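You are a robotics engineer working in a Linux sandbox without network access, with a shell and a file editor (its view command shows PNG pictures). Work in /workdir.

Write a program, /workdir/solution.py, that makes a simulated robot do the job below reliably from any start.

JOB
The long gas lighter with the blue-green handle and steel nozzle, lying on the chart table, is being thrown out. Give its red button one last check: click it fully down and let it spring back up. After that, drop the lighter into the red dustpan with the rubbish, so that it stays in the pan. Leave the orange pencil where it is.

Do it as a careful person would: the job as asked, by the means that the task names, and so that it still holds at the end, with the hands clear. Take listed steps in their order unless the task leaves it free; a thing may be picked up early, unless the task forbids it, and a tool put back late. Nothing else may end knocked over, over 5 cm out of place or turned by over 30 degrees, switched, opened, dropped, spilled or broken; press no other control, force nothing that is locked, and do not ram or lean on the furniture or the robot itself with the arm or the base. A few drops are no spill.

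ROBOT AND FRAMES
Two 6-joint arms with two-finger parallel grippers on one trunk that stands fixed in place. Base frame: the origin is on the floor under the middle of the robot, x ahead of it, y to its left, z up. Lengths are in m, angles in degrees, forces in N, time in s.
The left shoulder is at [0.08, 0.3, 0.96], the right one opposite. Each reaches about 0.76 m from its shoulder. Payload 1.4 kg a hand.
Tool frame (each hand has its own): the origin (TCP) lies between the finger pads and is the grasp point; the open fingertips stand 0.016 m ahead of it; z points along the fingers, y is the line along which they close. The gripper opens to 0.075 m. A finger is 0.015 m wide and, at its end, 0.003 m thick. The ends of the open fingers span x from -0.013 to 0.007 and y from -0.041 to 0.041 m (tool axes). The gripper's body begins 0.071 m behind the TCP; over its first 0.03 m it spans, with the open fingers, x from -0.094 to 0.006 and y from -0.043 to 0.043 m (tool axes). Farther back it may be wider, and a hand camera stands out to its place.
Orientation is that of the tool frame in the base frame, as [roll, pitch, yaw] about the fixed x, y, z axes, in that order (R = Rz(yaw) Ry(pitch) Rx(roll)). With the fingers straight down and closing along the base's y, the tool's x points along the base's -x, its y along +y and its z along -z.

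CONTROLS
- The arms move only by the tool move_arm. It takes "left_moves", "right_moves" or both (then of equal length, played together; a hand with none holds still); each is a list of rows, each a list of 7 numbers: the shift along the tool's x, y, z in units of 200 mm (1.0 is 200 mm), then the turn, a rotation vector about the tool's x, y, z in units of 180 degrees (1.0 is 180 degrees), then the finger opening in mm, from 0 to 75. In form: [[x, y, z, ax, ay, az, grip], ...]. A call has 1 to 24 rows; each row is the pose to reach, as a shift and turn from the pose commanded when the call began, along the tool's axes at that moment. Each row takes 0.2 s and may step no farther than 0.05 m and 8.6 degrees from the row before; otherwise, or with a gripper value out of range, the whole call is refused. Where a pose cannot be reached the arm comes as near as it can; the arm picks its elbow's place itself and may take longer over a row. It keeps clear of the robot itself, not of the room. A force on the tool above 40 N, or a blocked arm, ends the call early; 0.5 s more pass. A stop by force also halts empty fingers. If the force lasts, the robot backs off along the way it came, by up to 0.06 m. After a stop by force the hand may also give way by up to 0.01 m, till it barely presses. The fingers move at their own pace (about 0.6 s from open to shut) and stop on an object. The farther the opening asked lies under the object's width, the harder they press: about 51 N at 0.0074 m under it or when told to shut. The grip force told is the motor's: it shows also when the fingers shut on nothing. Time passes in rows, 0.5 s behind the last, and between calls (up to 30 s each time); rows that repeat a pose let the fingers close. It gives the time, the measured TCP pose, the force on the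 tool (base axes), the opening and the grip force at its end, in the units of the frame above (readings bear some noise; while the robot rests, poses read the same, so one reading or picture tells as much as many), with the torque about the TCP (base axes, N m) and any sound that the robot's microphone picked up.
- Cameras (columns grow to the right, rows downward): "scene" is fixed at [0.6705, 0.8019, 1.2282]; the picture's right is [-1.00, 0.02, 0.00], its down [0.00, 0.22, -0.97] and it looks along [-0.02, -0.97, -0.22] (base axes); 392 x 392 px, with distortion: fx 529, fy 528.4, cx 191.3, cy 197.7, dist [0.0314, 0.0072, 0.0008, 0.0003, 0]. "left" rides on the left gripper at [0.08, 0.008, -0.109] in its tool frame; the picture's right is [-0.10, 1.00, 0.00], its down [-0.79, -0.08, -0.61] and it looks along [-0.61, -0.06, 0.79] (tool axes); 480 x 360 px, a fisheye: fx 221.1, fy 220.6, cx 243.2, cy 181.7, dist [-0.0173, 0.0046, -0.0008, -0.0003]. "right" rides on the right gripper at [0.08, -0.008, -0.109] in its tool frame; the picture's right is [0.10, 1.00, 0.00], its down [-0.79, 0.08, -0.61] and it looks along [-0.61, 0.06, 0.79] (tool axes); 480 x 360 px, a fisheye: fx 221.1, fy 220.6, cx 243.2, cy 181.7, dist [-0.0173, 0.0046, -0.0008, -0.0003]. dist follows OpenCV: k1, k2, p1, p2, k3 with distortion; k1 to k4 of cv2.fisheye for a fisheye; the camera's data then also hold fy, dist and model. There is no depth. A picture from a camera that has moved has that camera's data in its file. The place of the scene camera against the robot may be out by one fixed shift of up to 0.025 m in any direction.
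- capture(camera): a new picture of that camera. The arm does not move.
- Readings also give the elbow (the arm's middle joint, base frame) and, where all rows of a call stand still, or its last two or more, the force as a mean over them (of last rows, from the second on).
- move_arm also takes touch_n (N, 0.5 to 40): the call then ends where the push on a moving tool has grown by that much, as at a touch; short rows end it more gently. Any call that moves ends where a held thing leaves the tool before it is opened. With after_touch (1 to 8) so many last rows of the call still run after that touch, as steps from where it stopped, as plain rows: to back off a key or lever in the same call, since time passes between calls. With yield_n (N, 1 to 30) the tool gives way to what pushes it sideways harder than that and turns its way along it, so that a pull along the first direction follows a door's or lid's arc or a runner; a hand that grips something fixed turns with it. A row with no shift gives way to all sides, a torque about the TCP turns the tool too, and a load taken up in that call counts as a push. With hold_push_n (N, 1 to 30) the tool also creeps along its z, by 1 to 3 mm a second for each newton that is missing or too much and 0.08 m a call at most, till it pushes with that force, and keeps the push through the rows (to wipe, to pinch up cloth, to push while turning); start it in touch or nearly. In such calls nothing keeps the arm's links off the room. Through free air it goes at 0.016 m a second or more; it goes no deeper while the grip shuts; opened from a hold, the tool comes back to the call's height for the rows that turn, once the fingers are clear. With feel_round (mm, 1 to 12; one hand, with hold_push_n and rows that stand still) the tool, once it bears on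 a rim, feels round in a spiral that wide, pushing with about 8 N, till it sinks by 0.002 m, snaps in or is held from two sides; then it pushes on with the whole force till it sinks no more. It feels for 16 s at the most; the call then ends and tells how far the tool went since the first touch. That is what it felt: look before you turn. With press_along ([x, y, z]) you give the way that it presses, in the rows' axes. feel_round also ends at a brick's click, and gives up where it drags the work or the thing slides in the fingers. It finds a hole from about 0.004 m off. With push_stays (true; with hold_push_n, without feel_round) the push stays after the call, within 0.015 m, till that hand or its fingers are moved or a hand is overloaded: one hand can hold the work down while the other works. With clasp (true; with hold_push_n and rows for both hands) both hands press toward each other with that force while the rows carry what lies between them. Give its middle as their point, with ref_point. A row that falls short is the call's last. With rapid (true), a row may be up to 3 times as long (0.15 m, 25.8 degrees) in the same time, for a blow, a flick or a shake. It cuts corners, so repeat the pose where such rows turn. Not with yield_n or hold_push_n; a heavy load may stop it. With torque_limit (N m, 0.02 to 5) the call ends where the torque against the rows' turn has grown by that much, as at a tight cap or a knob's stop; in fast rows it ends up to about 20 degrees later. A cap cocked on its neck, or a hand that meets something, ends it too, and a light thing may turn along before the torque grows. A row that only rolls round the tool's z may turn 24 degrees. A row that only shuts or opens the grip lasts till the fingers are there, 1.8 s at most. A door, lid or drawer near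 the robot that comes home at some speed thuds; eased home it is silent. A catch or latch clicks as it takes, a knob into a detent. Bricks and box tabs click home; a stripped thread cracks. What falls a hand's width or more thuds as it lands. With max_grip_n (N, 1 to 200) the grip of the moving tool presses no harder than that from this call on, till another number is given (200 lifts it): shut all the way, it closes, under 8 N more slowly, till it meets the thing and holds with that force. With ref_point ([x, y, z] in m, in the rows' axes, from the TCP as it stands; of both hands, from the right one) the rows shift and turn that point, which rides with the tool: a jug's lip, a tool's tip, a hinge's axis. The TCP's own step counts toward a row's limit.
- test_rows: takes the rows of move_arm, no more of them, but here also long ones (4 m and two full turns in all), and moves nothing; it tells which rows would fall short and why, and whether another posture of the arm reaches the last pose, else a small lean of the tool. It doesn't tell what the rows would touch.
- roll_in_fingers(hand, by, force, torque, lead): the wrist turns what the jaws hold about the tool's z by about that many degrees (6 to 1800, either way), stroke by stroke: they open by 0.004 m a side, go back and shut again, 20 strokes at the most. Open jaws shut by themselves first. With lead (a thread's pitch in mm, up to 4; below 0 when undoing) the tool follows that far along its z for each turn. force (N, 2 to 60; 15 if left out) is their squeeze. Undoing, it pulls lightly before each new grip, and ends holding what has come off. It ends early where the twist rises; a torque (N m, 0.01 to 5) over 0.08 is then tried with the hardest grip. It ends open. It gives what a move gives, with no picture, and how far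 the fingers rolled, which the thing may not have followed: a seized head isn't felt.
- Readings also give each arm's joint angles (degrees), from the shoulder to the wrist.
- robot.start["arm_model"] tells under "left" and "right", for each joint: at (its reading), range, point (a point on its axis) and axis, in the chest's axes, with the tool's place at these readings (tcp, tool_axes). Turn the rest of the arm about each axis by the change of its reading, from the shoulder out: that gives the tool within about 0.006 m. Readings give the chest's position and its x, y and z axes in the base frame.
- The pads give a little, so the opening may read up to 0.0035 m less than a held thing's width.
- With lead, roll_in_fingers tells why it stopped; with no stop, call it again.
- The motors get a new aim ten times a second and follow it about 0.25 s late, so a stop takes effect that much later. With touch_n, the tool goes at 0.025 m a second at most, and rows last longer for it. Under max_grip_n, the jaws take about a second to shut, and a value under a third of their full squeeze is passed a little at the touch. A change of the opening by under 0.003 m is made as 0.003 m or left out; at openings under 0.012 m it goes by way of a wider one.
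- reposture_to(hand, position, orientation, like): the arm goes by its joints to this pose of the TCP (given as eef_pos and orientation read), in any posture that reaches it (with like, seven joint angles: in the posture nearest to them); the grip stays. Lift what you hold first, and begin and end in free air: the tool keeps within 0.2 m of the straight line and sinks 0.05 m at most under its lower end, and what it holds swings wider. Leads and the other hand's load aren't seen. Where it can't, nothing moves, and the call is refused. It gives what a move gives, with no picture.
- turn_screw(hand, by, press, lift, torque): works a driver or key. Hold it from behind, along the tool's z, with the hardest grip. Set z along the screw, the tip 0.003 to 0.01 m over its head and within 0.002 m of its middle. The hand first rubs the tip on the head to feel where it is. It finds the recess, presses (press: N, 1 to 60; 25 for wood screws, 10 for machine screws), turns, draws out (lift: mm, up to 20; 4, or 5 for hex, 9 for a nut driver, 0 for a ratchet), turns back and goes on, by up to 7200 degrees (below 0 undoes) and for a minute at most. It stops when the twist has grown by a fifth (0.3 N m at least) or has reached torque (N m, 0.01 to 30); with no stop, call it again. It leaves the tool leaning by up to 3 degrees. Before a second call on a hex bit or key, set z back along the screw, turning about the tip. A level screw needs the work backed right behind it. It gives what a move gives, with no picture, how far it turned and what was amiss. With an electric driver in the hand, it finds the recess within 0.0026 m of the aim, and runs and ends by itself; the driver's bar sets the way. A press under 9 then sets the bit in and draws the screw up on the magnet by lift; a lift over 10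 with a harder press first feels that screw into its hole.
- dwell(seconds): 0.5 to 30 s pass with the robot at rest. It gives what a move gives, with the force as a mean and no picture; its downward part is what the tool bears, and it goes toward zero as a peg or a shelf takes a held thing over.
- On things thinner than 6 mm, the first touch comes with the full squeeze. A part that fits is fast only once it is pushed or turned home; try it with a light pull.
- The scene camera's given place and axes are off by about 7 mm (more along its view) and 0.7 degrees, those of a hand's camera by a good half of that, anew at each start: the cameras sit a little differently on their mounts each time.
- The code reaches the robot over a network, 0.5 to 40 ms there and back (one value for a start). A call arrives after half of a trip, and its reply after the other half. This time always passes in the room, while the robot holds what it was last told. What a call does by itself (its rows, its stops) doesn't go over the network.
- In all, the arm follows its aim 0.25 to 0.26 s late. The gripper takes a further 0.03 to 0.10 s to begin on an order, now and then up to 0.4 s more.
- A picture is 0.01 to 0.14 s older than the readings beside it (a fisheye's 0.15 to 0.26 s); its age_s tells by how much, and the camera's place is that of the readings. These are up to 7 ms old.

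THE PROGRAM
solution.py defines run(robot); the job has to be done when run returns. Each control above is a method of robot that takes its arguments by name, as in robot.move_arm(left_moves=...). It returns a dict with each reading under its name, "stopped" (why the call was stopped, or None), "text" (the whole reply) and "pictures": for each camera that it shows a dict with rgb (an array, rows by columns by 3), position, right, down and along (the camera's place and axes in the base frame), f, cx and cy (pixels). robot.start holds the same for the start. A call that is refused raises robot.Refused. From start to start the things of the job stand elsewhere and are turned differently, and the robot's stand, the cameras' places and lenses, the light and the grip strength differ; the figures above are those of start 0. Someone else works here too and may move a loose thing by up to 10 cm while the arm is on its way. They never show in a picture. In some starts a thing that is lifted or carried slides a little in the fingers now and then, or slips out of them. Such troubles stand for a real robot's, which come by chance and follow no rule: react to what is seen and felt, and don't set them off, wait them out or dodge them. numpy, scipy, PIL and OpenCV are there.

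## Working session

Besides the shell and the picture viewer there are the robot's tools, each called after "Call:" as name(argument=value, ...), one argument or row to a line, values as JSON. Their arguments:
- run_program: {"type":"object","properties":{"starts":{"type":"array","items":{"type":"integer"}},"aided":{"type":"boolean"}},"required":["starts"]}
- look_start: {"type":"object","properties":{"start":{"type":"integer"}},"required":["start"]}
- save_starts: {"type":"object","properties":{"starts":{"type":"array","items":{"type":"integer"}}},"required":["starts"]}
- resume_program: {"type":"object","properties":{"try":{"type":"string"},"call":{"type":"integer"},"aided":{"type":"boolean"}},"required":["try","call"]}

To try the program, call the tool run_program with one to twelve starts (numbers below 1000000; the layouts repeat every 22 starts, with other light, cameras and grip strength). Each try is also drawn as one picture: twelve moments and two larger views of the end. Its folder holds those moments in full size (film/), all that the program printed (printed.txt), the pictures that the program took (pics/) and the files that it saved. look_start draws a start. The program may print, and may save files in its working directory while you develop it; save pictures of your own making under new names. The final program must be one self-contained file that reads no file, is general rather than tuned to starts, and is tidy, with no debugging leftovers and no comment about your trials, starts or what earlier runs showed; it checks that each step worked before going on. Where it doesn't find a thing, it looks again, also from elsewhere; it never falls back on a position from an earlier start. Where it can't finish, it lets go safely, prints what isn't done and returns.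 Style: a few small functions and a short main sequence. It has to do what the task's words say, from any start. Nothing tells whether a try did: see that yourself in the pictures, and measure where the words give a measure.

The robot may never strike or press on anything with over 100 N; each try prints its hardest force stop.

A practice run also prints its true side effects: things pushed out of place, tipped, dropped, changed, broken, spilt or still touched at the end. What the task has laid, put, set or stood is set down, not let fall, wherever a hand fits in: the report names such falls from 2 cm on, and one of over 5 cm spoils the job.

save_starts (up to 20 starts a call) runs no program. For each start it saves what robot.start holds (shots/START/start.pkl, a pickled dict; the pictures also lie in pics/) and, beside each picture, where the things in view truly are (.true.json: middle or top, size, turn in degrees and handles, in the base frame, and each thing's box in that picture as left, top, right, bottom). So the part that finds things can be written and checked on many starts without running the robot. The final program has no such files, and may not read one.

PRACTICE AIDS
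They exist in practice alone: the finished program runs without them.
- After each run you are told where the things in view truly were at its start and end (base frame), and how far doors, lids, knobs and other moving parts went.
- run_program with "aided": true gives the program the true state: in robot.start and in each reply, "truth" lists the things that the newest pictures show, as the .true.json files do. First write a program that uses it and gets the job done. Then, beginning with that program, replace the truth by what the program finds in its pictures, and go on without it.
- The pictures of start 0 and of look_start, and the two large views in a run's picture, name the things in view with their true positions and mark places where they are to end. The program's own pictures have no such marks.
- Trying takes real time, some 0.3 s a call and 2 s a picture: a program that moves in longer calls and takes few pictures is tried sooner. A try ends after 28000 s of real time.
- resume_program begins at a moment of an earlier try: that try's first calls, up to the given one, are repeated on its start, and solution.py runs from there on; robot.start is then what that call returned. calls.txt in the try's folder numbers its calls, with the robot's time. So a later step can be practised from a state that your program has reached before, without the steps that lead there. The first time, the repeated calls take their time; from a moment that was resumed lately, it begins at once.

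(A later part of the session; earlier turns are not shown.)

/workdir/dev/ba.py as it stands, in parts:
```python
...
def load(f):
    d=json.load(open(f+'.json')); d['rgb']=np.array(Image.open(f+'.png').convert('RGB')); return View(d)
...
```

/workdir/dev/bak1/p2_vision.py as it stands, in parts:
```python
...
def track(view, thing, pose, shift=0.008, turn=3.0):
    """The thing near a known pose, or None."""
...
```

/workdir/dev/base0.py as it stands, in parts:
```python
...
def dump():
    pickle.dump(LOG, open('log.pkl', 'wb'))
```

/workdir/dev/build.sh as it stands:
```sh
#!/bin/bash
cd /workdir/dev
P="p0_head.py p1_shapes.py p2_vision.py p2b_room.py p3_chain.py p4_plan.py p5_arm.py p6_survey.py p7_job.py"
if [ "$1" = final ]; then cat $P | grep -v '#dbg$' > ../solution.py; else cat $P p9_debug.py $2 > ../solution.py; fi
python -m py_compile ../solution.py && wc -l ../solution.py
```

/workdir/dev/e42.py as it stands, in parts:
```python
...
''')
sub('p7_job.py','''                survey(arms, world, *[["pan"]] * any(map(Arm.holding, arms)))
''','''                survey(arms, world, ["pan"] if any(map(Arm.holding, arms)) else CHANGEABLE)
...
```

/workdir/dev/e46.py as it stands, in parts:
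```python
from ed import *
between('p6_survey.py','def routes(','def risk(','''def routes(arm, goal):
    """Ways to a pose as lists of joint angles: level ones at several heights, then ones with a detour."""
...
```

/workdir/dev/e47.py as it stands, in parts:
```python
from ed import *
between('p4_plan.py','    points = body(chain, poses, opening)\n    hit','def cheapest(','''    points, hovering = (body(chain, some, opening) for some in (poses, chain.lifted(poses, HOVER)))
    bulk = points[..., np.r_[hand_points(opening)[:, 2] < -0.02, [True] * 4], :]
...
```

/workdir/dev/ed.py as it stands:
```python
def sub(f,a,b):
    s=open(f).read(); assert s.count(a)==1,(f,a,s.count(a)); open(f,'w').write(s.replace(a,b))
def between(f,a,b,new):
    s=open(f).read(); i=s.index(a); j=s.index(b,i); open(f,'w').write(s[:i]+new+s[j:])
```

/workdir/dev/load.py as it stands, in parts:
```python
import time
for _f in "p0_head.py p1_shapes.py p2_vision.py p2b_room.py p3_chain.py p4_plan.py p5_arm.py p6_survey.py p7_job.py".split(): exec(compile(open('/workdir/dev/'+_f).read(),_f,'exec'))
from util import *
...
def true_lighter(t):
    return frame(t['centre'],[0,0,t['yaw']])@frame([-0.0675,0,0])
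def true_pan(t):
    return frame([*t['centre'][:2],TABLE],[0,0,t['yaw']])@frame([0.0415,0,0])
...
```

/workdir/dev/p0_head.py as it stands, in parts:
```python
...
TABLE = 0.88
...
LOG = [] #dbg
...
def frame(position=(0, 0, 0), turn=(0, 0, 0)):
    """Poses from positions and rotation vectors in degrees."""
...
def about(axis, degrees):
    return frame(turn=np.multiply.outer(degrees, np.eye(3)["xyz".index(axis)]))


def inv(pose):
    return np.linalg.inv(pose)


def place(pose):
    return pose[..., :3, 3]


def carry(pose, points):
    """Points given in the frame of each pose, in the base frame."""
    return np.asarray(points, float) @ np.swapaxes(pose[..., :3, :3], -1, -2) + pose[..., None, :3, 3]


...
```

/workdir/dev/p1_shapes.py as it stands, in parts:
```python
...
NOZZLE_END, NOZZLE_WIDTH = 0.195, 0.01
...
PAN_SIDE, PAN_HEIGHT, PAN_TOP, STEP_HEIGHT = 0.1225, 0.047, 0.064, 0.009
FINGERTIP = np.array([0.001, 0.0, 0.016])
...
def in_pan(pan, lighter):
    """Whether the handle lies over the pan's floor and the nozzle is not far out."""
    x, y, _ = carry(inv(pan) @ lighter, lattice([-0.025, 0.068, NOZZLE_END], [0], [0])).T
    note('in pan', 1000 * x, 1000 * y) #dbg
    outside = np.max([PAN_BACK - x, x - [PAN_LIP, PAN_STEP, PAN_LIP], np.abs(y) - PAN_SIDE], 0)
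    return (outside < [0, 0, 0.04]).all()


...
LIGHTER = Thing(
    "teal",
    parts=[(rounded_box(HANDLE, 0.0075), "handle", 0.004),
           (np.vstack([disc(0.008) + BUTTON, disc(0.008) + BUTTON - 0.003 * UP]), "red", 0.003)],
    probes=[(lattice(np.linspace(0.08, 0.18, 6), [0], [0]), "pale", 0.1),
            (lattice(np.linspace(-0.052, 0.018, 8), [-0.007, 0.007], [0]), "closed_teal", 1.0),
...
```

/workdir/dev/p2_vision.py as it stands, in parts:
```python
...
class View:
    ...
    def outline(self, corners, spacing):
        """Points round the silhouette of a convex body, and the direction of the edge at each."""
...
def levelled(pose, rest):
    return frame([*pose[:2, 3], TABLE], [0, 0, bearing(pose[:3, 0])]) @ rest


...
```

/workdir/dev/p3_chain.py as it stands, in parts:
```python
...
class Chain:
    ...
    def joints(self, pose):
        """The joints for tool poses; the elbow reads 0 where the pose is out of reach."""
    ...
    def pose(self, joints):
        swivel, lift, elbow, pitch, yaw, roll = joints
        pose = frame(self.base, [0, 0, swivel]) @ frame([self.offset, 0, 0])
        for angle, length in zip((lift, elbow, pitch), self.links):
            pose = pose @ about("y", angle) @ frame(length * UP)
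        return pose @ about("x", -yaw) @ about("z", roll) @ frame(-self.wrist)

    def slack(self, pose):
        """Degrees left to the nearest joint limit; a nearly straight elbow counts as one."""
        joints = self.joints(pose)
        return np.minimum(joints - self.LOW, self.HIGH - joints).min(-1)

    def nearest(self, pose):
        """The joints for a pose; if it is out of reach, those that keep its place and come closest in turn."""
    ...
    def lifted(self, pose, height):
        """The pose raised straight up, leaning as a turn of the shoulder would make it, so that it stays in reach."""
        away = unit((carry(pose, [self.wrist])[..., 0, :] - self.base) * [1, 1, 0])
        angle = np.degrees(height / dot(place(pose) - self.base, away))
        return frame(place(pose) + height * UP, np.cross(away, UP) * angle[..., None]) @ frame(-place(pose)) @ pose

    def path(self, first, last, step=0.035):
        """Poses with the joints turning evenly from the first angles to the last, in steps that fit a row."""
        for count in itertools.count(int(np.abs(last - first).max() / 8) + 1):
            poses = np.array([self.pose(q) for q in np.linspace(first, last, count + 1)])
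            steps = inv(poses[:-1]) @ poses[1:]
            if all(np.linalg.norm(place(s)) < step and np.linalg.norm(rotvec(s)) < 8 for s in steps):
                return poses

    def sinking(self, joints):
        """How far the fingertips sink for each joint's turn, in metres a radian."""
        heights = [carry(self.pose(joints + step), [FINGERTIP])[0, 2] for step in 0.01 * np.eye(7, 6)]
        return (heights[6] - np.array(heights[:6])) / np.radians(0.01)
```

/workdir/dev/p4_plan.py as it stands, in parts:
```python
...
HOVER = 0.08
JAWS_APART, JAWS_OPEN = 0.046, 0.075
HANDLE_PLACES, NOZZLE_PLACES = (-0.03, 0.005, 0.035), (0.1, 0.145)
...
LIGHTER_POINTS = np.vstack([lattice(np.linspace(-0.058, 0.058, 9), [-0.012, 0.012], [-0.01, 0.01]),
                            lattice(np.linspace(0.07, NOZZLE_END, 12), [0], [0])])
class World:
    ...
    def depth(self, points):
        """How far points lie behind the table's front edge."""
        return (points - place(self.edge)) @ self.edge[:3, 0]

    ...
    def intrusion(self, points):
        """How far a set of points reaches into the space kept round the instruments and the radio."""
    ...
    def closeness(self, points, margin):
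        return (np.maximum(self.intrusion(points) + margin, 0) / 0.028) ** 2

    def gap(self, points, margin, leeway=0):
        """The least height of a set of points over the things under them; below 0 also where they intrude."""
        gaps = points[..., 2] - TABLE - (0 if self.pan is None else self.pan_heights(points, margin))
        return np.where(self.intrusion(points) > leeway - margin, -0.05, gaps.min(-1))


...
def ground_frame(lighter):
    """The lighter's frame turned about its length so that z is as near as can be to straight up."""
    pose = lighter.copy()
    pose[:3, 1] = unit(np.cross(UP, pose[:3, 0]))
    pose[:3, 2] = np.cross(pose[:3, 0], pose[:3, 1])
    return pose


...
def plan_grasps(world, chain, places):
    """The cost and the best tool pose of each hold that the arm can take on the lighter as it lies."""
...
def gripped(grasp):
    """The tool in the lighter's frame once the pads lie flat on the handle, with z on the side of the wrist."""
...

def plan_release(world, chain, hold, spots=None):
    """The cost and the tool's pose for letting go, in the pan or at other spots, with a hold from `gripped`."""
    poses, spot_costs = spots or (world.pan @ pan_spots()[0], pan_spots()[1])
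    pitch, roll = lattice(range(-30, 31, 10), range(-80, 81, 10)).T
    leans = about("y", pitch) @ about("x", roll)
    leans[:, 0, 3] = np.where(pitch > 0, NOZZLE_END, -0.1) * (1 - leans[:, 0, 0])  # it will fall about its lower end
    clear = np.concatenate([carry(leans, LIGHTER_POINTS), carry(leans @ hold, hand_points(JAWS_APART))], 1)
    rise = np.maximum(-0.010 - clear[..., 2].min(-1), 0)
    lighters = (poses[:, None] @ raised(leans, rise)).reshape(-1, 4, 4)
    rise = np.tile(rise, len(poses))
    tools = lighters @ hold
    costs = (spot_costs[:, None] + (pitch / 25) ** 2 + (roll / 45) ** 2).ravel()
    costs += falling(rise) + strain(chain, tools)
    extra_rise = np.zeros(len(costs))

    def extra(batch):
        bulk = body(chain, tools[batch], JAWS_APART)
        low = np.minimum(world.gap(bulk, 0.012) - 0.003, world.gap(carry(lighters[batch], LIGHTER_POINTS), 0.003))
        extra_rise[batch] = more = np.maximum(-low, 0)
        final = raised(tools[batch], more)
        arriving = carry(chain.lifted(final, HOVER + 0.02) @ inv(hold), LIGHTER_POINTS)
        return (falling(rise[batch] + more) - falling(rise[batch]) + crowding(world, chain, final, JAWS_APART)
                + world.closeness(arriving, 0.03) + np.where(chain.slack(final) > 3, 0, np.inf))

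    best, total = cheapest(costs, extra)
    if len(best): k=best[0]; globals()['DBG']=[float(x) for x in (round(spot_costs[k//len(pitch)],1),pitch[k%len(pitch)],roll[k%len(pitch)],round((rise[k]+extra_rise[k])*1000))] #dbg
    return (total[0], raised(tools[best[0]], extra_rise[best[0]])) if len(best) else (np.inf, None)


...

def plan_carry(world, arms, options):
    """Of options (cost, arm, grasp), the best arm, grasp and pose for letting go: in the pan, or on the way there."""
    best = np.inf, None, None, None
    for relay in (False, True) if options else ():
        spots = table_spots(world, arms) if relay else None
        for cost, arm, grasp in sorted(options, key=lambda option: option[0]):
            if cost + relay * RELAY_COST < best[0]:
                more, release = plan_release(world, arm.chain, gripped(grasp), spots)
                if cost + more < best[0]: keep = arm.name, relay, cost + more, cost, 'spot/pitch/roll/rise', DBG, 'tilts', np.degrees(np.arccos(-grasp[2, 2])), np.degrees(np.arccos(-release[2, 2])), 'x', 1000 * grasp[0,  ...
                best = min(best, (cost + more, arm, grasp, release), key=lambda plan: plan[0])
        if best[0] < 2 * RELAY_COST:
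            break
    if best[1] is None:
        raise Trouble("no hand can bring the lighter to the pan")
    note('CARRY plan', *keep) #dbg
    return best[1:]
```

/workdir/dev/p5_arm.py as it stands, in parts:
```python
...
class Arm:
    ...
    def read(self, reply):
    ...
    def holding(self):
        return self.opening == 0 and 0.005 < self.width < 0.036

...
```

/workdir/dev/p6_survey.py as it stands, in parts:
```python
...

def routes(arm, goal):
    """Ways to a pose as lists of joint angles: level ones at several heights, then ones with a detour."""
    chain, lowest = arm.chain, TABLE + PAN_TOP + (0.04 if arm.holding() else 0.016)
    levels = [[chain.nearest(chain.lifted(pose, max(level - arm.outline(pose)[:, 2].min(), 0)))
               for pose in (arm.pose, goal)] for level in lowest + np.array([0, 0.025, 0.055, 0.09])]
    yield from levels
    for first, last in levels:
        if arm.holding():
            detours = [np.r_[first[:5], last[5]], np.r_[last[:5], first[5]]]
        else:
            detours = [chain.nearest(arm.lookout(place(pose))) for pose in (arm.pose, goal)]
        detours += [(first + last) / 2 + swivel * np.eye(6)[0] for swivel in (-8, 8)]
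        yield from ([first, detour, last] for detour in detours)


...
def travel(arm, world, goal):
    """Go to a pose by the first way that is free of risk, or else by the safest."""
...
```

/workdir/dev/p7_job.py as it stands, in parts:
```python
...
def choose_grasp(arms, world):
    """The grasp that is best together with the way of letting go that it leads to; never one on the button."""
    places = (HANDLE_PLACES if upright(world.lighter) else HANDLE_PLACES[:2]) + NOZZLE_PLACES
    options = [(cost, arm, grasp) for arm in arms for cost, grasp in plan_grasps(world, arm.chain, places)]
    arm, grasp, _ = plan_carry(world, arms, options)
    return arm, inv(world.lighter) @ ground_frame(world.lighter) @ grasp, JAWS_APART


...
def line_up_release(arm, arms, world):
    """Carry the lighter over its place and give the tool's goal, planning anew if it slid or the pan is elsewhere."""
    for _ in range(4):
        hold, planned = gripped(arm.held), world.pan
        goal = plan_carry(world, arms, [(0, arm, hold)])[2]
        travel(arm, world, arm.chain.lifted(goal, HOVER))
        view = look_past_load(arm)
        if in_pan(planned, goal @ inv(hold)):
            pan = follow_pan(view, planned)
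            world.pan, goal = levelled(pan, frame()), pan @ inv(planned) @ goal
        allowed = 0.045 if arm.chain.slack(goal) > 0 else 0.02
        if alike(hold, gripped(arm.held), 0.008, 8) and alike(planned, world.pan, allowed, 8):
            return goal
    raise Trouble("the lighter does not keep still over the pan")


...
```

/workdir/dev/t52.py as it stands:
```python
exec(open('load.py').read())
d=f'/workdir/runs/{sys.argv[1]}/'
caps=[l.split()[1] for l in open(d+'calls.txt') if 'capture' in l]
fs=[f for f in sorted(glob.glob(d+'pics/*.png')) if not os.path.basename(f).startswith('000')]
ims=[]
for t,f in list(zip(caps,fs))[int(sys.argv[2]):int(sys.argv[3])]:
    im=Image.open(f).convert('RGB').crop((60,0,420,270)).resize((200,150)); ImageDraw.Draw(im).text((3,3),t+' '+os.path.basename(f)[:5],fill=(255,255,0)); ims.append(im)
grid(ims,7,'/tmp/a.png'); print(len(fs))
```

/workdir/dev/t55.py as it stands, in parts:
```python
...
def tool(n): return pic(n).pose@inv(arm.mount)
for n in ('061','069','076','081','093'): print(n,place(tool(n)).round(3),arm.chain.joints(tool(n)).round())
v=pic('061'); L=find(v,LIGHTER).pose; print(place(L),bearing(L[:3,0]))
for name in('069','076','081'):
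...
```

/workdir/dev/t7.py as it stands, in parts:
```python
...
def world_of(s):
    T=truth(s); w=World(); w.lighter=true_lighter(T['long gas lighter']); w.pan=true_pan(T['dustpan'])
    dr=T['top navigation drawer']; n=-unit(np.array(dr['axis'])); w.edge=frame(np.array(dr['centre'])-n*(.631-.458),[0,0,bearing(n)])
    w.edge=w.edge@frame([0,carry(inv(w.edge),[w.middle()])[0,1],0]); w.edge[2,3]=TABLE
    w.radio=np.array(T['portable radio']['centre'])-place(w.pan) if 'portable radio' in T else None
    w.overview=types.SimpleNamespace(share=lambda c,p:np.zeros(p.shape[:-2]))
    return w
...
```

```bash
cd /workdir/dev; cat > t56.py <<'E'
exec(open('t7.py').read().split("def one(s)")[0])
import pickle,inspect
NEW='lighter' in inspect.signature(plan_carry).parameters
class Fake(Arm):
    def move(self,goal,step=0.035):
        q=self.chain.nearest(goal); self.track.append(self.chain.path(self.joints,q)); self.aim=self.joints=q; self.pose=self.chain.pose(q)
def one(k):
    rng=np.random.default_rng(k+1000); s=k%22; w=world_of(s); arms=[Fake(types.SimpleNamespace(start=d),h) for h in('left','right')]; t0=time.time()
    for _ in range(99):
        a=rng.uniform(0,6.3); r=rng.uniform(.05,.1)*(k>=22)
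        L=frame([r*np.cos(a),r*np.sin(a),0])@w.lighter@about('z',rng.normal(0,12)*(k>=44)); P=carry(L,LIGHTER_POINTS)
        if w.gap(P,0.01,1)>0 and w.depth(P).min()>0.02 and w.depth(P).max()<0.42: break
    err=frame([*rng.normal(0,.012,2),0],[0,0,rng.normal(0,2)]); w.lighter=err@L; w.pan=err@w.pan; w.edge=err@w.edge; out=[]
    for n in range(5):
        for a in arms: a.opening=JAWS_APART
        opts=[(c,a,g) for a in arms for c,g in plan_grasps(w,a.chain,HANDLE_PLACES+NOZZLE_PLACES)]
        try: arm,G,R=plan_carry(w,arms,ground_frame(w.lighter),opts) if NEW else plan_carry(w,arms,opts)
        except Trouble: out.append(dict(fail=1)); break
        first=LOG[-1][1]
        hold=gripped(G@frame([rng.normal(0,.003),0,0],[0,rng.normal(0,3),0]))
        arm.opening,arm.width,arm.held=0,0.027,hold
        arm.aim=arm.joints=q0=arm.chain.nearest(arm.chain.lifted(ground_frame(w.lighter)@G,0.04)); arm.pose=arm.chain.pose(arm.joints); arm.track=[]
        R=(plan_carry(w,arms,arm.pose@inv(hold),[(0,arm,hold)]) if NEW else plan_carry(w,arms,[(0,arm,hold)]))[2]; plan=LOG[-1][1]
        travel(arm,w,arm.chain.lifted(R,HOVER)); T=np.vstack(arm.track); P=arm.outline(T)
        v=[float(x) for x in plan.split('rise (')[1].split(')')[0].split()]
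        out.append(dict(arm=arm.name[0],relay='True' in plan,total=round(float(first.split()[4])),again=round(float(plan.split()[4])),v=[round(x) for x in v],gap=round(1000*float(w.gap(P,0.015,1).min())),intr=round(1000*float(w.intrusion(P).max())),top=round(1000*float((place(T@inv(hold))[:,2]).max()-TABLE)),roll=(round(q0[5]),round(arm.joints[5])),rows=len(T),x=round(1000*G[0,3])))
        if 'True' not in plan: break
        w.relays+=1; w.lighter=frame([*rng.normal(0,.008,2),0])@levelled(R@inv(hold),LIGHTER.rests[0])@about('z',rng.normal(0,3))
    return k,s,out,round(time.time()-t0)
if __name__=='__main__':
    with mp.Pool(2) as P: R=P.map(one,range(66),1)
    pickle.dump(R,open(sys.argv[1],'wb'))
    C=[c for r in R for c in r[2] if 'gap' in c]
    print('carries',len(C),'fails',sum('fail' in c for r in R for c in r[2]),'time',sum(r[3] for r in R))
    for key,rev in(('gap',0),('intr',1),('top',1),('rows',1)): print(key,sorted((c[key] for c in C),reverse=rev)[:14],'median',np.median([c[key] for c in C]))
    print('direct totals',sorted(c['total'] for c in C if not c['relay'])[-10:])
    for r in R:
        for c in r[2]:
            if 'fail' in c or c['gap']<20 or c['intr']>0 or c['top']>240: print(r[0],r[1],c)
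E
time python t56.py /tmp/t56_a.pkl
```

```text
carries 85 fails 0 time 690
gap [-9, -8, 0, 12, 13, 17, 21, 26, 26, 28, 28, 29, 29, 31] median 37.0
intr [15, -3, -4, -5, -9, -10, -11, -11, -11, -12, -13, -14, -14, -15] median -38.0
top [229, 180, 163, 158, 158, 156, 155, 153, 151, 150, 150, 148, 148, 148] median 128.0
rows [44, 41, 36, 34, 33, 32, 32, 32, 31, 31, 30, 30, 29, 29] median 18.0
direct totals [10, 10, 10, 11, 12, 13, 14, 15, 15, 30]
4 4 {'arm': 'l', 'relay': False, 'total': 8, 'again': 8, 'v': [3, -20, 70, 24], 'gap': 17, 'intr': -61, 'top': 229, 'roll': (-99, 71), 'rows': 41, 'x': 37}
8 8 {'arm': 'l', 'relay': True, 'total': 19, 'again': 18, 'v': [16, 0, 40, 12], 'gap': 13, 'intr': -45, 'top': 127, 'roll': (-90, 53), 'rows': 31, 'x': 3}
19 19 {'arm': 'r', 'relay': False, 'total': 2, 'again': 2, 'v': [2, 0, 10, 4], 'gap': -8, 'intr': -41, 'top': 128, 'roll': (-45, -31), 'rows': 16, 'x': 8}
25 3 {'arm': 'r', 'relay': False, 'total': 6, 'again': 2, 'v': [1, 0, 30, 7], 'gap': -9, 'intr': -22, 'top': 126, 'roll': (70, 59), 'rows': 16, 'x': 2}
41 19 {'arm': 'r', 'relay': False, 'total': 2, 'again': 1, 'v': [1, 0, 0, 0], 'gap': 12, 'intr': -42, 'top': 148, 'roll': (-34, -27), 'rows': 19, 'x': 9}
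50 6 {'arm': 'l', 'relay': False, 'total': 7, 'again': 5, 'v': [1, -20, 10, 21], 'gap': 35, 'intr': 15, 'top': 141, 'roll': (85, 13), 'rows': 18, 'x': 2}
62 18 {'arm': 'r', 'relay': False, 'total': 8, 'again': 3, 'v': [1, 0, 30, 9], 'gap': 0, 'intr': -10, 'top': 126, 'roll': (-56, -46), 'rows': 15, 'x': 39}
real	5m45.552s
user	11m16.406s
sys	0m8.570s
```

```bash
cd /workdir/dev; python - <<'E'
from ed import *
sub('p3_chain.py','''        swivel, lift, elbow, pitch, yaw, roll = joints
        pose = frame(self.base, [0, 0, swivel]) @ frame([self.offset, 0, 0])
''','''        swivel, lift, elbow, pitch, yaw, roll = np.moveaxis(joints, -1, 0)
        pose = frame(self.base) @ about("z", swivel) @ frame([self.offset, 0, 0])
''')
sub('p3_chain.py','poses = np.array([self.pose(q) for q in np.linspace(first, last, count + 1)])','poses = self.pose(np.linspace(first, last, count + 1))')
sub('p3_chain.py','''        heights = [carry(self.pose(joints + step), [FINGERTIP])[0, 2] for step in 0.01 * np.eye(7, 6)]
        return (heights[6] - np.array(heights[:6])) / np.radians(0.01)''','''        heights = carry(self.pose(joints + 0.01 * np.eye(7, 6)), [FINGERTIP])[:, 0, 2]
        return (heights[6] - heights[:6]) / np.radians(0.01)''')
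sub('p4_plan.py','''def plan_release(world, chain, hold, spots=None):
    """The cost and the tool's pose for letting go, in the pan or at other spots, with a hold from `gripped`."""
''','''def dipping(chain, hold, start, tools):
    """A cost for the nozzle swinging down on the way from one pose of the tool to each of the others."""
    ways = chain.pose(np.linspace(chain.joints(start), chain.joints(tools), 5))
    heights = carry(ways @ inv(hold), [[NOZZLE_END, 0, 0]])[..., 0, 2]
    return ((heights[[0, -1]].min(0) - heights.min(0)) / 0.05) ** 2


def plan_release(world, chain, hold, start=None, spots=None):
    """The cost and the tool's pose for letting go, in the pan or at other spots, with a hold from `gripped`."""
''')
sub('p4_plan.py','''                + world.closeness(arriving, 0.03) + np.where(chain.slack(final) > 3, 0, np.inf))
''','''                + world.closeness(arriving, 0.03) + np.where(chain.slack(final) > 3, 0, np.inf)
                + (0 if start is None else dipping(chain, hold, start, final)))
''')
sub('p4_plan.py','def plan_carry(world, arms, options):','def plan_carry(world, arms, lighter, options):')
sub('p4_plan.py','plan_release(world, arm.chain, gripped(grasp), spots)','plan_release(world, arm.chain, gripped(grasp), lighter @ grasp, spots)')
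sub('p7_job.py','arm, grasp, _ = plan_carry(world, arms, options)','arm, grasp, _ = plan_carry(world, arms, ground_frame(world.lighter), options)')
sub('p7_job.py','plan_carry(world, arms, [(0, arm, hold)])[2]','plan_carry(world, arms, arm.pose @ inv(hold), [(0, arm, hold)])[2]')
between('p6_survey.py','def routes(','    for first, last in levels:','''def routes(arm, goal):
    """Ways to a pose as lists of joint angles: level ones at several heights, an arched one, and ones with a detour."""
    chain, lowest = arm.chain, TABLE + PAN_TOP + (0.04 if arm.holding() else 0.016)

    def above(level, poses):
        return [chain.nearest(chain.lifted(pose, max(level - arm.outline(pose)[:, 2].min(), 0))) for pose in poses]

    levels = [above(lowest + more, (arm.pose, goal)) for more in (0, 0.025, 0.055, 0.09)]
    yield from levels
    yield above(lowest, chain.pose(np.linspace(*levels[0], 7)))
''')
E
python t55.py | cut -c1-150 | awk 'NR>8' | awk 'NR<14 || NR%3==0'
cat >> t55.py <<'E'
arm.aim=arm.joints=arm.chain.nearest(tool('069')); arm.pose=arm.chain.pose(arm.joints); h=gripped(h0)
R=plan_carry(w,arms,arm.pose@inv(h),[(0,arm,h)])[2]; print(LOG[-1][1],arm.chain.joints(R).round(),dipping(arm.chain,h,arm.pose,R[None]))
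w.lighter=levelled(L0,LIGHTER.rests[0]); 
arm,G,R=plan_carry(w,arms,ground_frame(w.lighter),[(c,a,g) for a in arms for c,g in plan_grasps(w,a.chain,HANDLE_PLACES+NOZZLE_PLACES)]); print(LOG[-1][1],arm.chain.joints(w.lighter@G).round(),arm.chain.joints(R).round())
E
sed -i "s/L=find(v,LIGHTER).pose;/L0=L=find(v,LIGHTER).pose;/" t55.py; python t55.py | tail -2
```

```text
081 [-27.9409   1.3951  12.4786] [  -5.0365   -0.6921 -179.8144]
212.9 193.6 177.9 171.4 18.7 261.0 214.7 231.7 229.0 233.8 197.2 211.9 208.2 201.8 184.0 196.0 191.5 191.0 180.2 188.2 186.1 leg [ 35.  44.  47.  68. 
leg [ 35.  38.  45.  69.  15. 115.] [34. 38. 40. 68. 13. 79.] 6
leg [34. 38. 40. 68. 13. 79.] [33. 38. 22. 72. 12. 42.] 7
leg [33. 38. 22. 72. 12. 42.] [32. 37. 15. 67. 10.  6.] 7
leg [32. 37. 15. 67. 10.  6.] [ 31.  39.  15.  62.   9. -31.] 6
leg [ 31.  39.  15.  62.   9. -31.] [ 31.  46.  15.  63.   8. -68.] 6
leg [ 31.  46.  15.  63.   8. -68.] [  30.   53.   24.   57.    6. -105.] 6
leg [  30.   53.   24.   57.    6. -105.] [  30.   53.   25.   56.    6. -105.] 2
travel right 21 19.22 [  29.8   53.1   25.4   56.     6.  -104.6]
[469.  84.  64.] tip [430. 304.  68.] in pan [380. 295.  68.] gap 41
[470.  84.  97.] tip [430. 304. 106.] in pan [381. 295. 106.] gap 72
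[469.  84. 129.] tip [429. 303. 144.] in pan [380. 296. 144.] gap 104
[469.  83. 135.] tip [405. 297. 141.] in pan [373. 319. 141.] gap 110
[470.  77. 149.] tip [349. 263. 115.] in pan [336. 375. 115.] gap 115
[474.  72. 166.] tip [331. 232. 101.] in pan [305. 392. 101.] gap 101
[482.  63. 207.] tip [332. 183.  91.] in pan [256. 389.  91.] gap 91
[487.  54. 233.] tip [347. 146.  84.] in pan [219. 372.  84.] gap 84
[502.  43. 259.] tip [398.  93.  68.] in pan [169. 320.  68.] gap 68
[518.  30. 290.] tip [469.  41.  72.] in pan [119. 247.  72.] gap 72
[535.  22. 289.] tip [526.  -5.  67.] in pan [ 75. 188.  67.] gap 67
[561.  11. 293.] tip [617. -65.  90.] in pan [18. 95. 90.] gap 88
[581.   6. 268.] tip [ 667. -101.   92.] in pan [-16.  44.  92.] gap 90
[607.   2. 234.] tip [ 738. -131.  111.] in pan [-44. -28. 111.] gap 109
[625.   3. 196.] tip [ 782. -132.  111.] in pan [-43. -72. 111.] gap 109
[645.   6. 138.] tip [ 836. -106.  106.] in pan [ -15. -126.  106.] gap 64
CARRY plan right True 11.19 0 spot/pitch/roll/rise (11.20 0.00 0.00 0.00) tilts 18.87 18.87 x -28.65 roll -0.00 [-15.  38.  63.  84.  18.  74.] [0.0037]
CARRY plan right False 7.33 2.91 spot/pitch/roll/rise (0.80 -10.00 0.00 10.00) tilts 36.58 46.00 x 0.89 roll -7.00 [ 42.  60.  22.  71.  26. -52.] [ 16.  61.  24.  52.  17. -17.]
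```

```bash
cd /workdir/dev; cat > t57.py <<'E'
exec(open('load.py').read())
rows=eval(sys.stdin.read())
for s,lx,ly,la,px,py,pa in rows:
    L=true_lighter(dict(centre=[lx,ly,.896],yaw=la)); P=true_pan(dict(centre=[px,py,0],yaw=pa))
    pts=1000*carry(inv(P)@L,[[-0.06,0,0],[0,0,0],[.0675,0,0],[NOZZLE_END,0,0]])[:,:2]
    print(s,'butt/handle/middle/tip',*[tuple(map(int,p.round())) for p in pts],in_pan(P,L))
E
echo "[(330,.68,.033,-140,.743,.034,171),(331,.628,-.03,-153,.691,-.036,162),(332,.726,-.07,-40,.729,-.129,92),(333,.523,-.638,-86,.566,-.569,-135),(334,.672,-.177,-41,.656,-.093,-90),(335,.6,.515,-62,.576,.488,62),(336,.713,-.156,-47,.705,-.064,-94),(337,.633,-.182,-133,.649,-.102,-90),(338,.765,-.083,-71,.676,-.059,-31),(339,.641,-.19,-49,.699,-.187,-173),(340,.644,.03,48,.644,-.04,90)]" | python t57.py; grep -n "def in_pan" -A10 p*.py; (time python t56.py /tmp/t56_b.pkl) 2>&1
```

```text
330 butt/handle/middle/tip (-63, -85) (-24, -40) (21, 11) (104, 107) True
331 butt/handle/middle/tip (-70, -76) (-27, -34) (20, 14) (110, 104) True
332 butt/handle/middle/tip (103, 96) (63, 51) (18, 1) (-68, -94) True
333 butt/handle/middle/tip (-46, -78) (-7, -33) (38, 18) (121, 115) True
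334 butt/handle/middle/tip (-41, -80) (-2, -35) (42, 16) (126, 112) True
335 butt/handle/middle/tip (65, 97) (31, 47) (-6, -9) (-78, -114) True
336 butt/handle/middle/tip (-37, -79) (4, -35) (50, 14) (137, 108) True
337 butt/handle/middle/tip (-55, 71) (-11, 30) (38, -16) (132, -103) True
338 butt/handle/middle/tip (-51, 107) (-5, 69) (47, 25) (145, -57) True
339 butt/handle/middle/tip (88, -110) (54, -60) (16, -4) (-55, 102) True
340 butt/handle/middle/tip (-66, 85) (-22, 45) (28, 0) (123, -85) True
p1_shapes.py:42:def in_pan(pan, lighter):
p1_shapes.py-43-    """Whether the handle lies over the pan's floor and the nozzle is not far out."""
p1_shapes.py-44-    x, y, _ = carry(inv(pan) @ lighter, lattice([-0.025, 0.068, NOZZLE_END], [0], [0])).T
p1_shapes.py-45-    note('in pan', 1000 * x, 1000 * y) #dbg
p1_shapes.py-46-    outside = np.max([PAN_BACK - x, x - [PAN_LIP, PAN_STEP, PAN_LIP], np.abs(y) - PAN_SIDE], 0)
p1_shapes.py-47-    return (outside < [0, 0, 0.04]).all()
p1_shapes.py-48-
p1_shapes.py-49-
p1_shapes.py-50-class Thing:
p1_shapes.py-51-    """What a thing looks like: convex parts with their colours, and weighted probes, the first on what sticks out."""
p1_shapes.py-52-
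carries 85 fails 0 time 714
gap [-9, -8, 0, 12, 13, 21, 26, 26, 29, 29, 31, 32, 32, 33] median 37.0
intr [15, -3, -4, -5, -9, -10, -11, -11, -12, -13, -13, -14, -16, -16] median -40.0
top [176, 172, 163, 163, 159, 158, 158, 158, 155, 153, 151, 150, 149, 148] median 128.0
rows [41, 40, 40, 36, 36, 32, 31, 31, 31, 30, 30, 30, 29, 29] median 18.0
direct totals [10, 10, 11, 11, 13, 15, 15, 15, 15, 30]
8 8 {'arm': 'l', 'relay': True, 'total': 19, 'again': 18, 'v': [16, 0, 40, 12], 'gap': 13, 'intr': -45, 'top': 127, 'roll': (-90, 53), 'rows': 31, 'x': 3}
19 19 {'arm': 'r', 'relay': False, 'total': 2, 'again': 2, 'v': [2, 0, 10, 4], 'gap': -8, 'intr': -41, 'top': 128, 'roll': (-45, -31), 'rows': 16, 'x': 8}
25 3 {'arm': 'r', 'relay': False, 'total': 6, 'again': 2, 'v': [1, 0, 30, 7], 'gap': -9, 'intr': -22, 'top': 126, 'roll': (70, 59), 'rows': 16, 'x': 2}
41 19 {'arm': 'r', 'relay': False, 'total': 2, 'again': 1, 'v': [1, 0, 0, 0], 'gap': 12, 'intr': -42, 'top': 148, 'roll': (-34, -27), 'rows': 19, 'x': 9}
50 6 {'arm': 'l', 'relay': False, 'total': 7, 'again': 5, 'v': [1, -20, 10, 21], 'gap': 35, 'intr': 15, 'top': 141, 'roll': (85, 13), 'rows': 18, 'x': 2}
62 18 {'arm': 'r', 'relay': False, 'total': 8, 'again': 3, 'v': [1, 0, 30, 9], 'gap': 0, 'intr': -10, 'top': 126, 'roll': (-56, -46), 'rows': 15, 'x': 39}

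real	5m59.336s
user	11m43.333s
sys	0m7.300s
```

```bash
cd /workdir/dev; python - <<'E'
import pickle,collections
R=pickle.load(open('/tmp/t56_b.pkl','rb'))
print(collections.Counter(len(r[2]) for r in R))
for r in R:
    if r[2][-1]['total']>12 or r[2][-1]['again']>12 or len(r[2])>2: print(r[0],r[1],[(c['arm'],c['relay'],c['total'],c['again'],c['v'],c['x']) for c in r[2]])
E
sed -e 's/^if __name__.*/if 0:/' -e "s/        v=\[float/        print(k,(1000*w.gap(P,0.015,1)).round(),(1000*w.intrusion(P)).round()); v=[float/" t56.py > t58.py; echo "for k in (19,25,62,50): one(k)" >> t58.py; python t58.py
```

```text
Counter({1: 48, 2: 17, 3: 1})
5 5 [('l', True, 16, 17, [17, 0, 0, 0], 37), ('l', False, 13, 9, [3, 10, 20, 34], -34)]
8 8 [('l', True, 20, 19, [19, 0, -10, 2], 8), ('l', True, 19, 18, [16, 0, 40, 12], 3), ('r', False, 11, 9, [1, -20, 80, 23], 37)]
27 5 [('l', True, 22, 17, [17, 0, 0, 0], 39), ('l', False, 15, 16, [8, -10, 40, 15], 37)]
47 3 [('r', False, 30, 2, [1, 0, 10, 2], 1)]
49 5 [('l', True, 21, 17, [17, 0, 0, 0], 39), ('l', False, 15, 13, [8, -10, 40, 15], 37)]
52 8 [('l', True, 21, 18, [18, 0, -10, 2], 39), ('r', False, 15, 8, [2, 0, 0, 21], -34)]
54 10 [('l', False, 15, 3, [2, 0, -30, 8], 39)]
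19 [-8. 17. 43. 43. 44. 46. 50. 53. 46. 43. 44. 49. 74. 85. 85. 66.] [-192. -199. -209. -209. -190. -172. -155. -139. -125. -112.  -91.  -72.  -56.  -41.  -41.  -51.]
25 [ -9.  29.  67.  67.  65.  65.  65.  65.  63.  51.  51.  60.  57. 101. 101.  79.] [-115.  -77.  -39.  -39.  -38.  -37.  -35.  -34.  -30.  -25.  -24.  -24.  -23.  -22.  -22.  -30.]
62 [-0. 28. 56. 56. 56. 56. 54. 43. 40. 38. 43. 65. 84. 84. 65.] [-171. -179. -188. -188. -173. -150. -120.  -90.  -63.  -45.  -27.  -25.  -10.  -10.  -11.]
50 [ 35.  70. 104. 104. 103. 103. 104. 106.  71.  71.  66.  60.  53.  53.  54. 100. 100.  76.] [-154. -163. -176. -176. -168. -164. -140. -101.  -64.  -64.  -47.  -43.  -53.  -40.  -12.   13.   13.   15.]
```

```bash
cd /workdir/dev; python - <<'E'
import pickle,collections
A=pickle.load(open('/tmp/t56_a.pkl','rb'));B=pickle.load(open('/tmp/t56_b.pkl','rb'))
f=lambda r:[(c['arm'],c['relay'],c['total'],c['again'],c['v'],c['x'],c['roll'],c['top']) for c in r[2]]
for a,b in zip(A,B):
    if [(c['arm'],c['relay'],c['x'],c['v']) for c in a[2]]!=[(c['arm'],c['relay'],c['x'],c['v']) for c in b[2]] or a[1]==5: print(a[0],a[1],f(a),'\n     ',f(b))
E
```

```text
5 5 [('l', True, 16, 17, [17, 0, 0, 0], 37, (-10, 102), 148), ('l', False, 12, 9, [2, 0, 10, 17], -34, (-103, 17), 125)] 
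      [('l', True, 16, 17, [17, 0, 0, 0], 37, (-10, 102), 148), ('l', False, 13, 9, [3, 10, 20, 34], -34, (-103, 20), 133)]
9 9 [('l', False, 7, 7, [1, 0, 60, 29], 37, (62, -93), 144)] 
      [('l', False, 8, 7, [2, -20, 70, 24], 36, (-110, 66), 163)]
14 14 [('l', False, 4, 5, [2, -20, 10, 21], 2, (76, 11), 141)] 
      [('l', False, 4, 5, [1, -30, 0, 28], 2, (76, 3), 147)]
27 5 [('l', True, 22, 17, [17, 0, 0, 0], 39, (-15, -105), 124), ('l', False, 14, 10, [2, 10, 20, 29], -34, (114, 14), 145)] 
      [('l', True, 22, 17, [17, 0, 0, 0], 39, (-15, -105), 124), ('l', False, 15, 16, [8, -10, 40, 15], 37, (-90, -102), 130)]
35 13 [('l', True, 11, 11, [9, -10, 30, 15], 2, (65, 47), 134), ('r', False, 4, 5, [2, 0, 50, 15], 4, (106, 71), 123)] 
      [('l', True, 11, 11, [10, 0, 30, 11], 2, (65, 52), 124), ('r', False, 5, 5, [2, 0, 50, 15], 4, (109, 71), 123)]
39 17 [('l', False, 9, 7, [2, 10, -50, 27], 38, (9, 72), 144)] 
      [('l', False, 9, 6, [3, 0, -40, 13], 39, (9, 79), 134)]
49 5 [('l', True, 21, 17, [17, 0, 0, 0], 39, (0, -104), 122), ('l', False, 13, 9, [2, 0, 0, 23], -34, (113, 8), 123)] 
      [('l', True, 21, 17, [17, 0, 0, 0], 39, (0, -104), 122), ('l', False, 15, 13, [8, -10, 40, 15], 37, (-93, -102), 130)]
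51 7 [('r', False, 6, 6, [2, 10, 40, 25], 5, (-47, -111), 150)] 
      [('r', False, 6, 6, [2, 10, 30, 27], 5, (-47, -113), 125)]
57 13 [('l', True, 12, 9, [9, 0, -20, 4], 6, (-101, 52), 180), ('r', False, 4, 3, [1, 0, 40, 13], 3, (-58, 65), 136)] 
      [('l', True, 12, 9, [9, 0, -20, 4], 7, (-105, 52), 149), ('r', False, 4, 3, [1, 0, 40, 13], 3, (-61, 65), 137)]
```

```bash
cd /workdir/dev; python - <<'E'
from ed import *
sub('p4_plan.py','return ((heights[[0, -1]].min(0) - heights.min(0)) / 0.05) ** 2','return (np.maximum(heights[[0, -1]].min(0) - heights.min(0) - 0.04, 0) / 0.04) ** 2')
E
python t52.py 027_start338 0 49
```

```text
47
```

View /tmp/a.png

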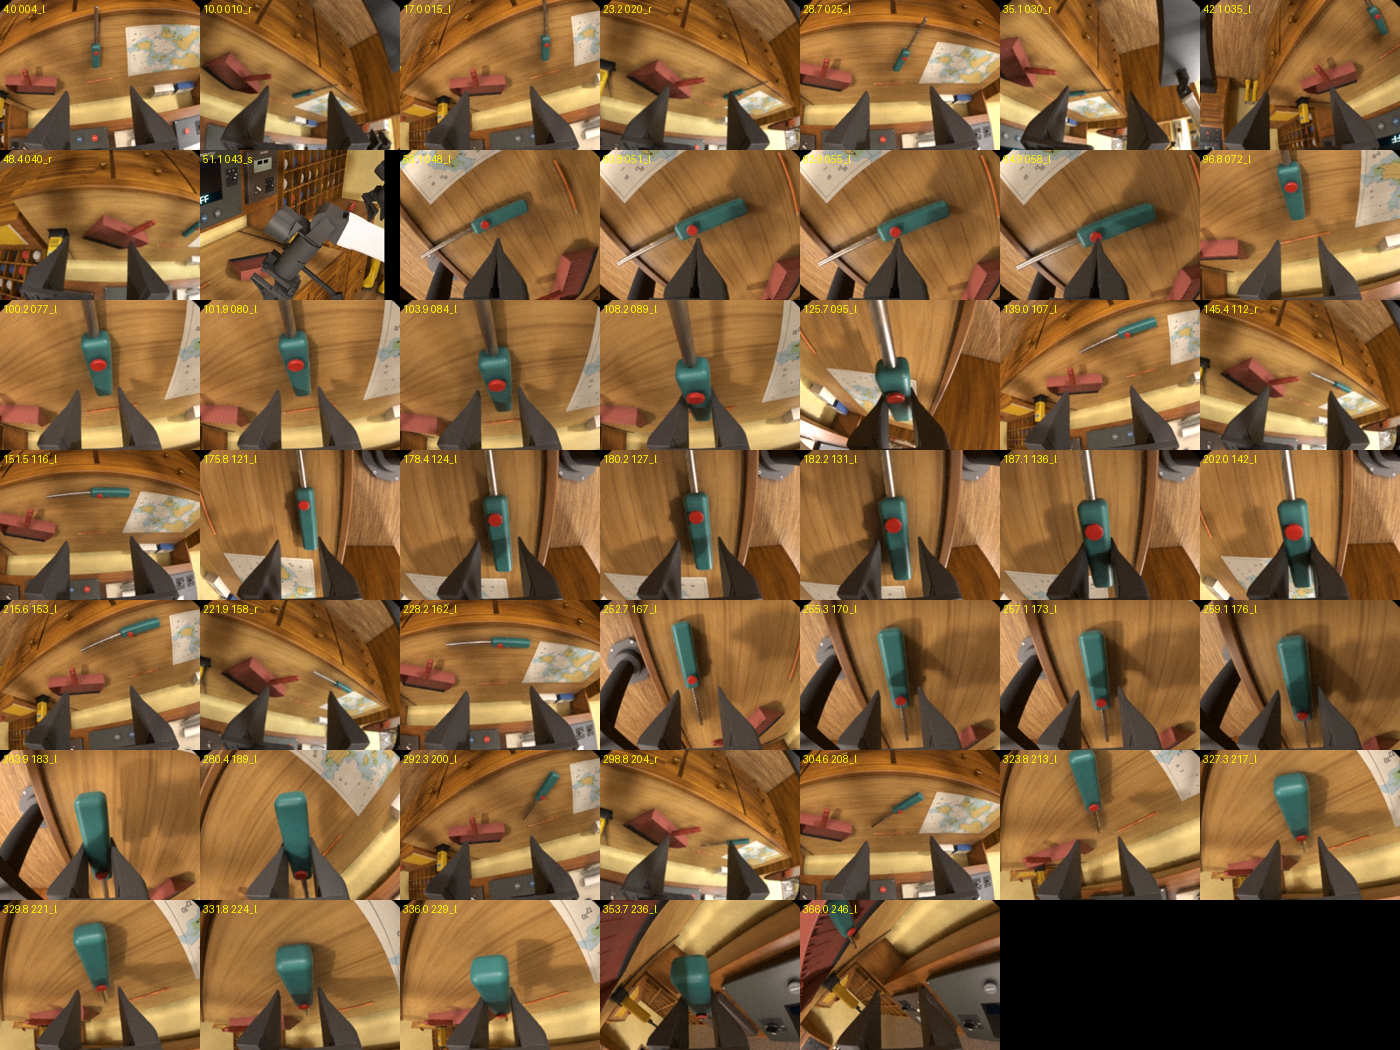

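```bash
cd /workdir/dev; mkdir -p bak6; cp p*.py bak6/; ./build.sh final; cp ../solution.py final_v4.py; awk 'length>120' ../solution.py; grep -n 'dbg\|note(' ../solution.py
```

```text
1271 ../solution.py
```

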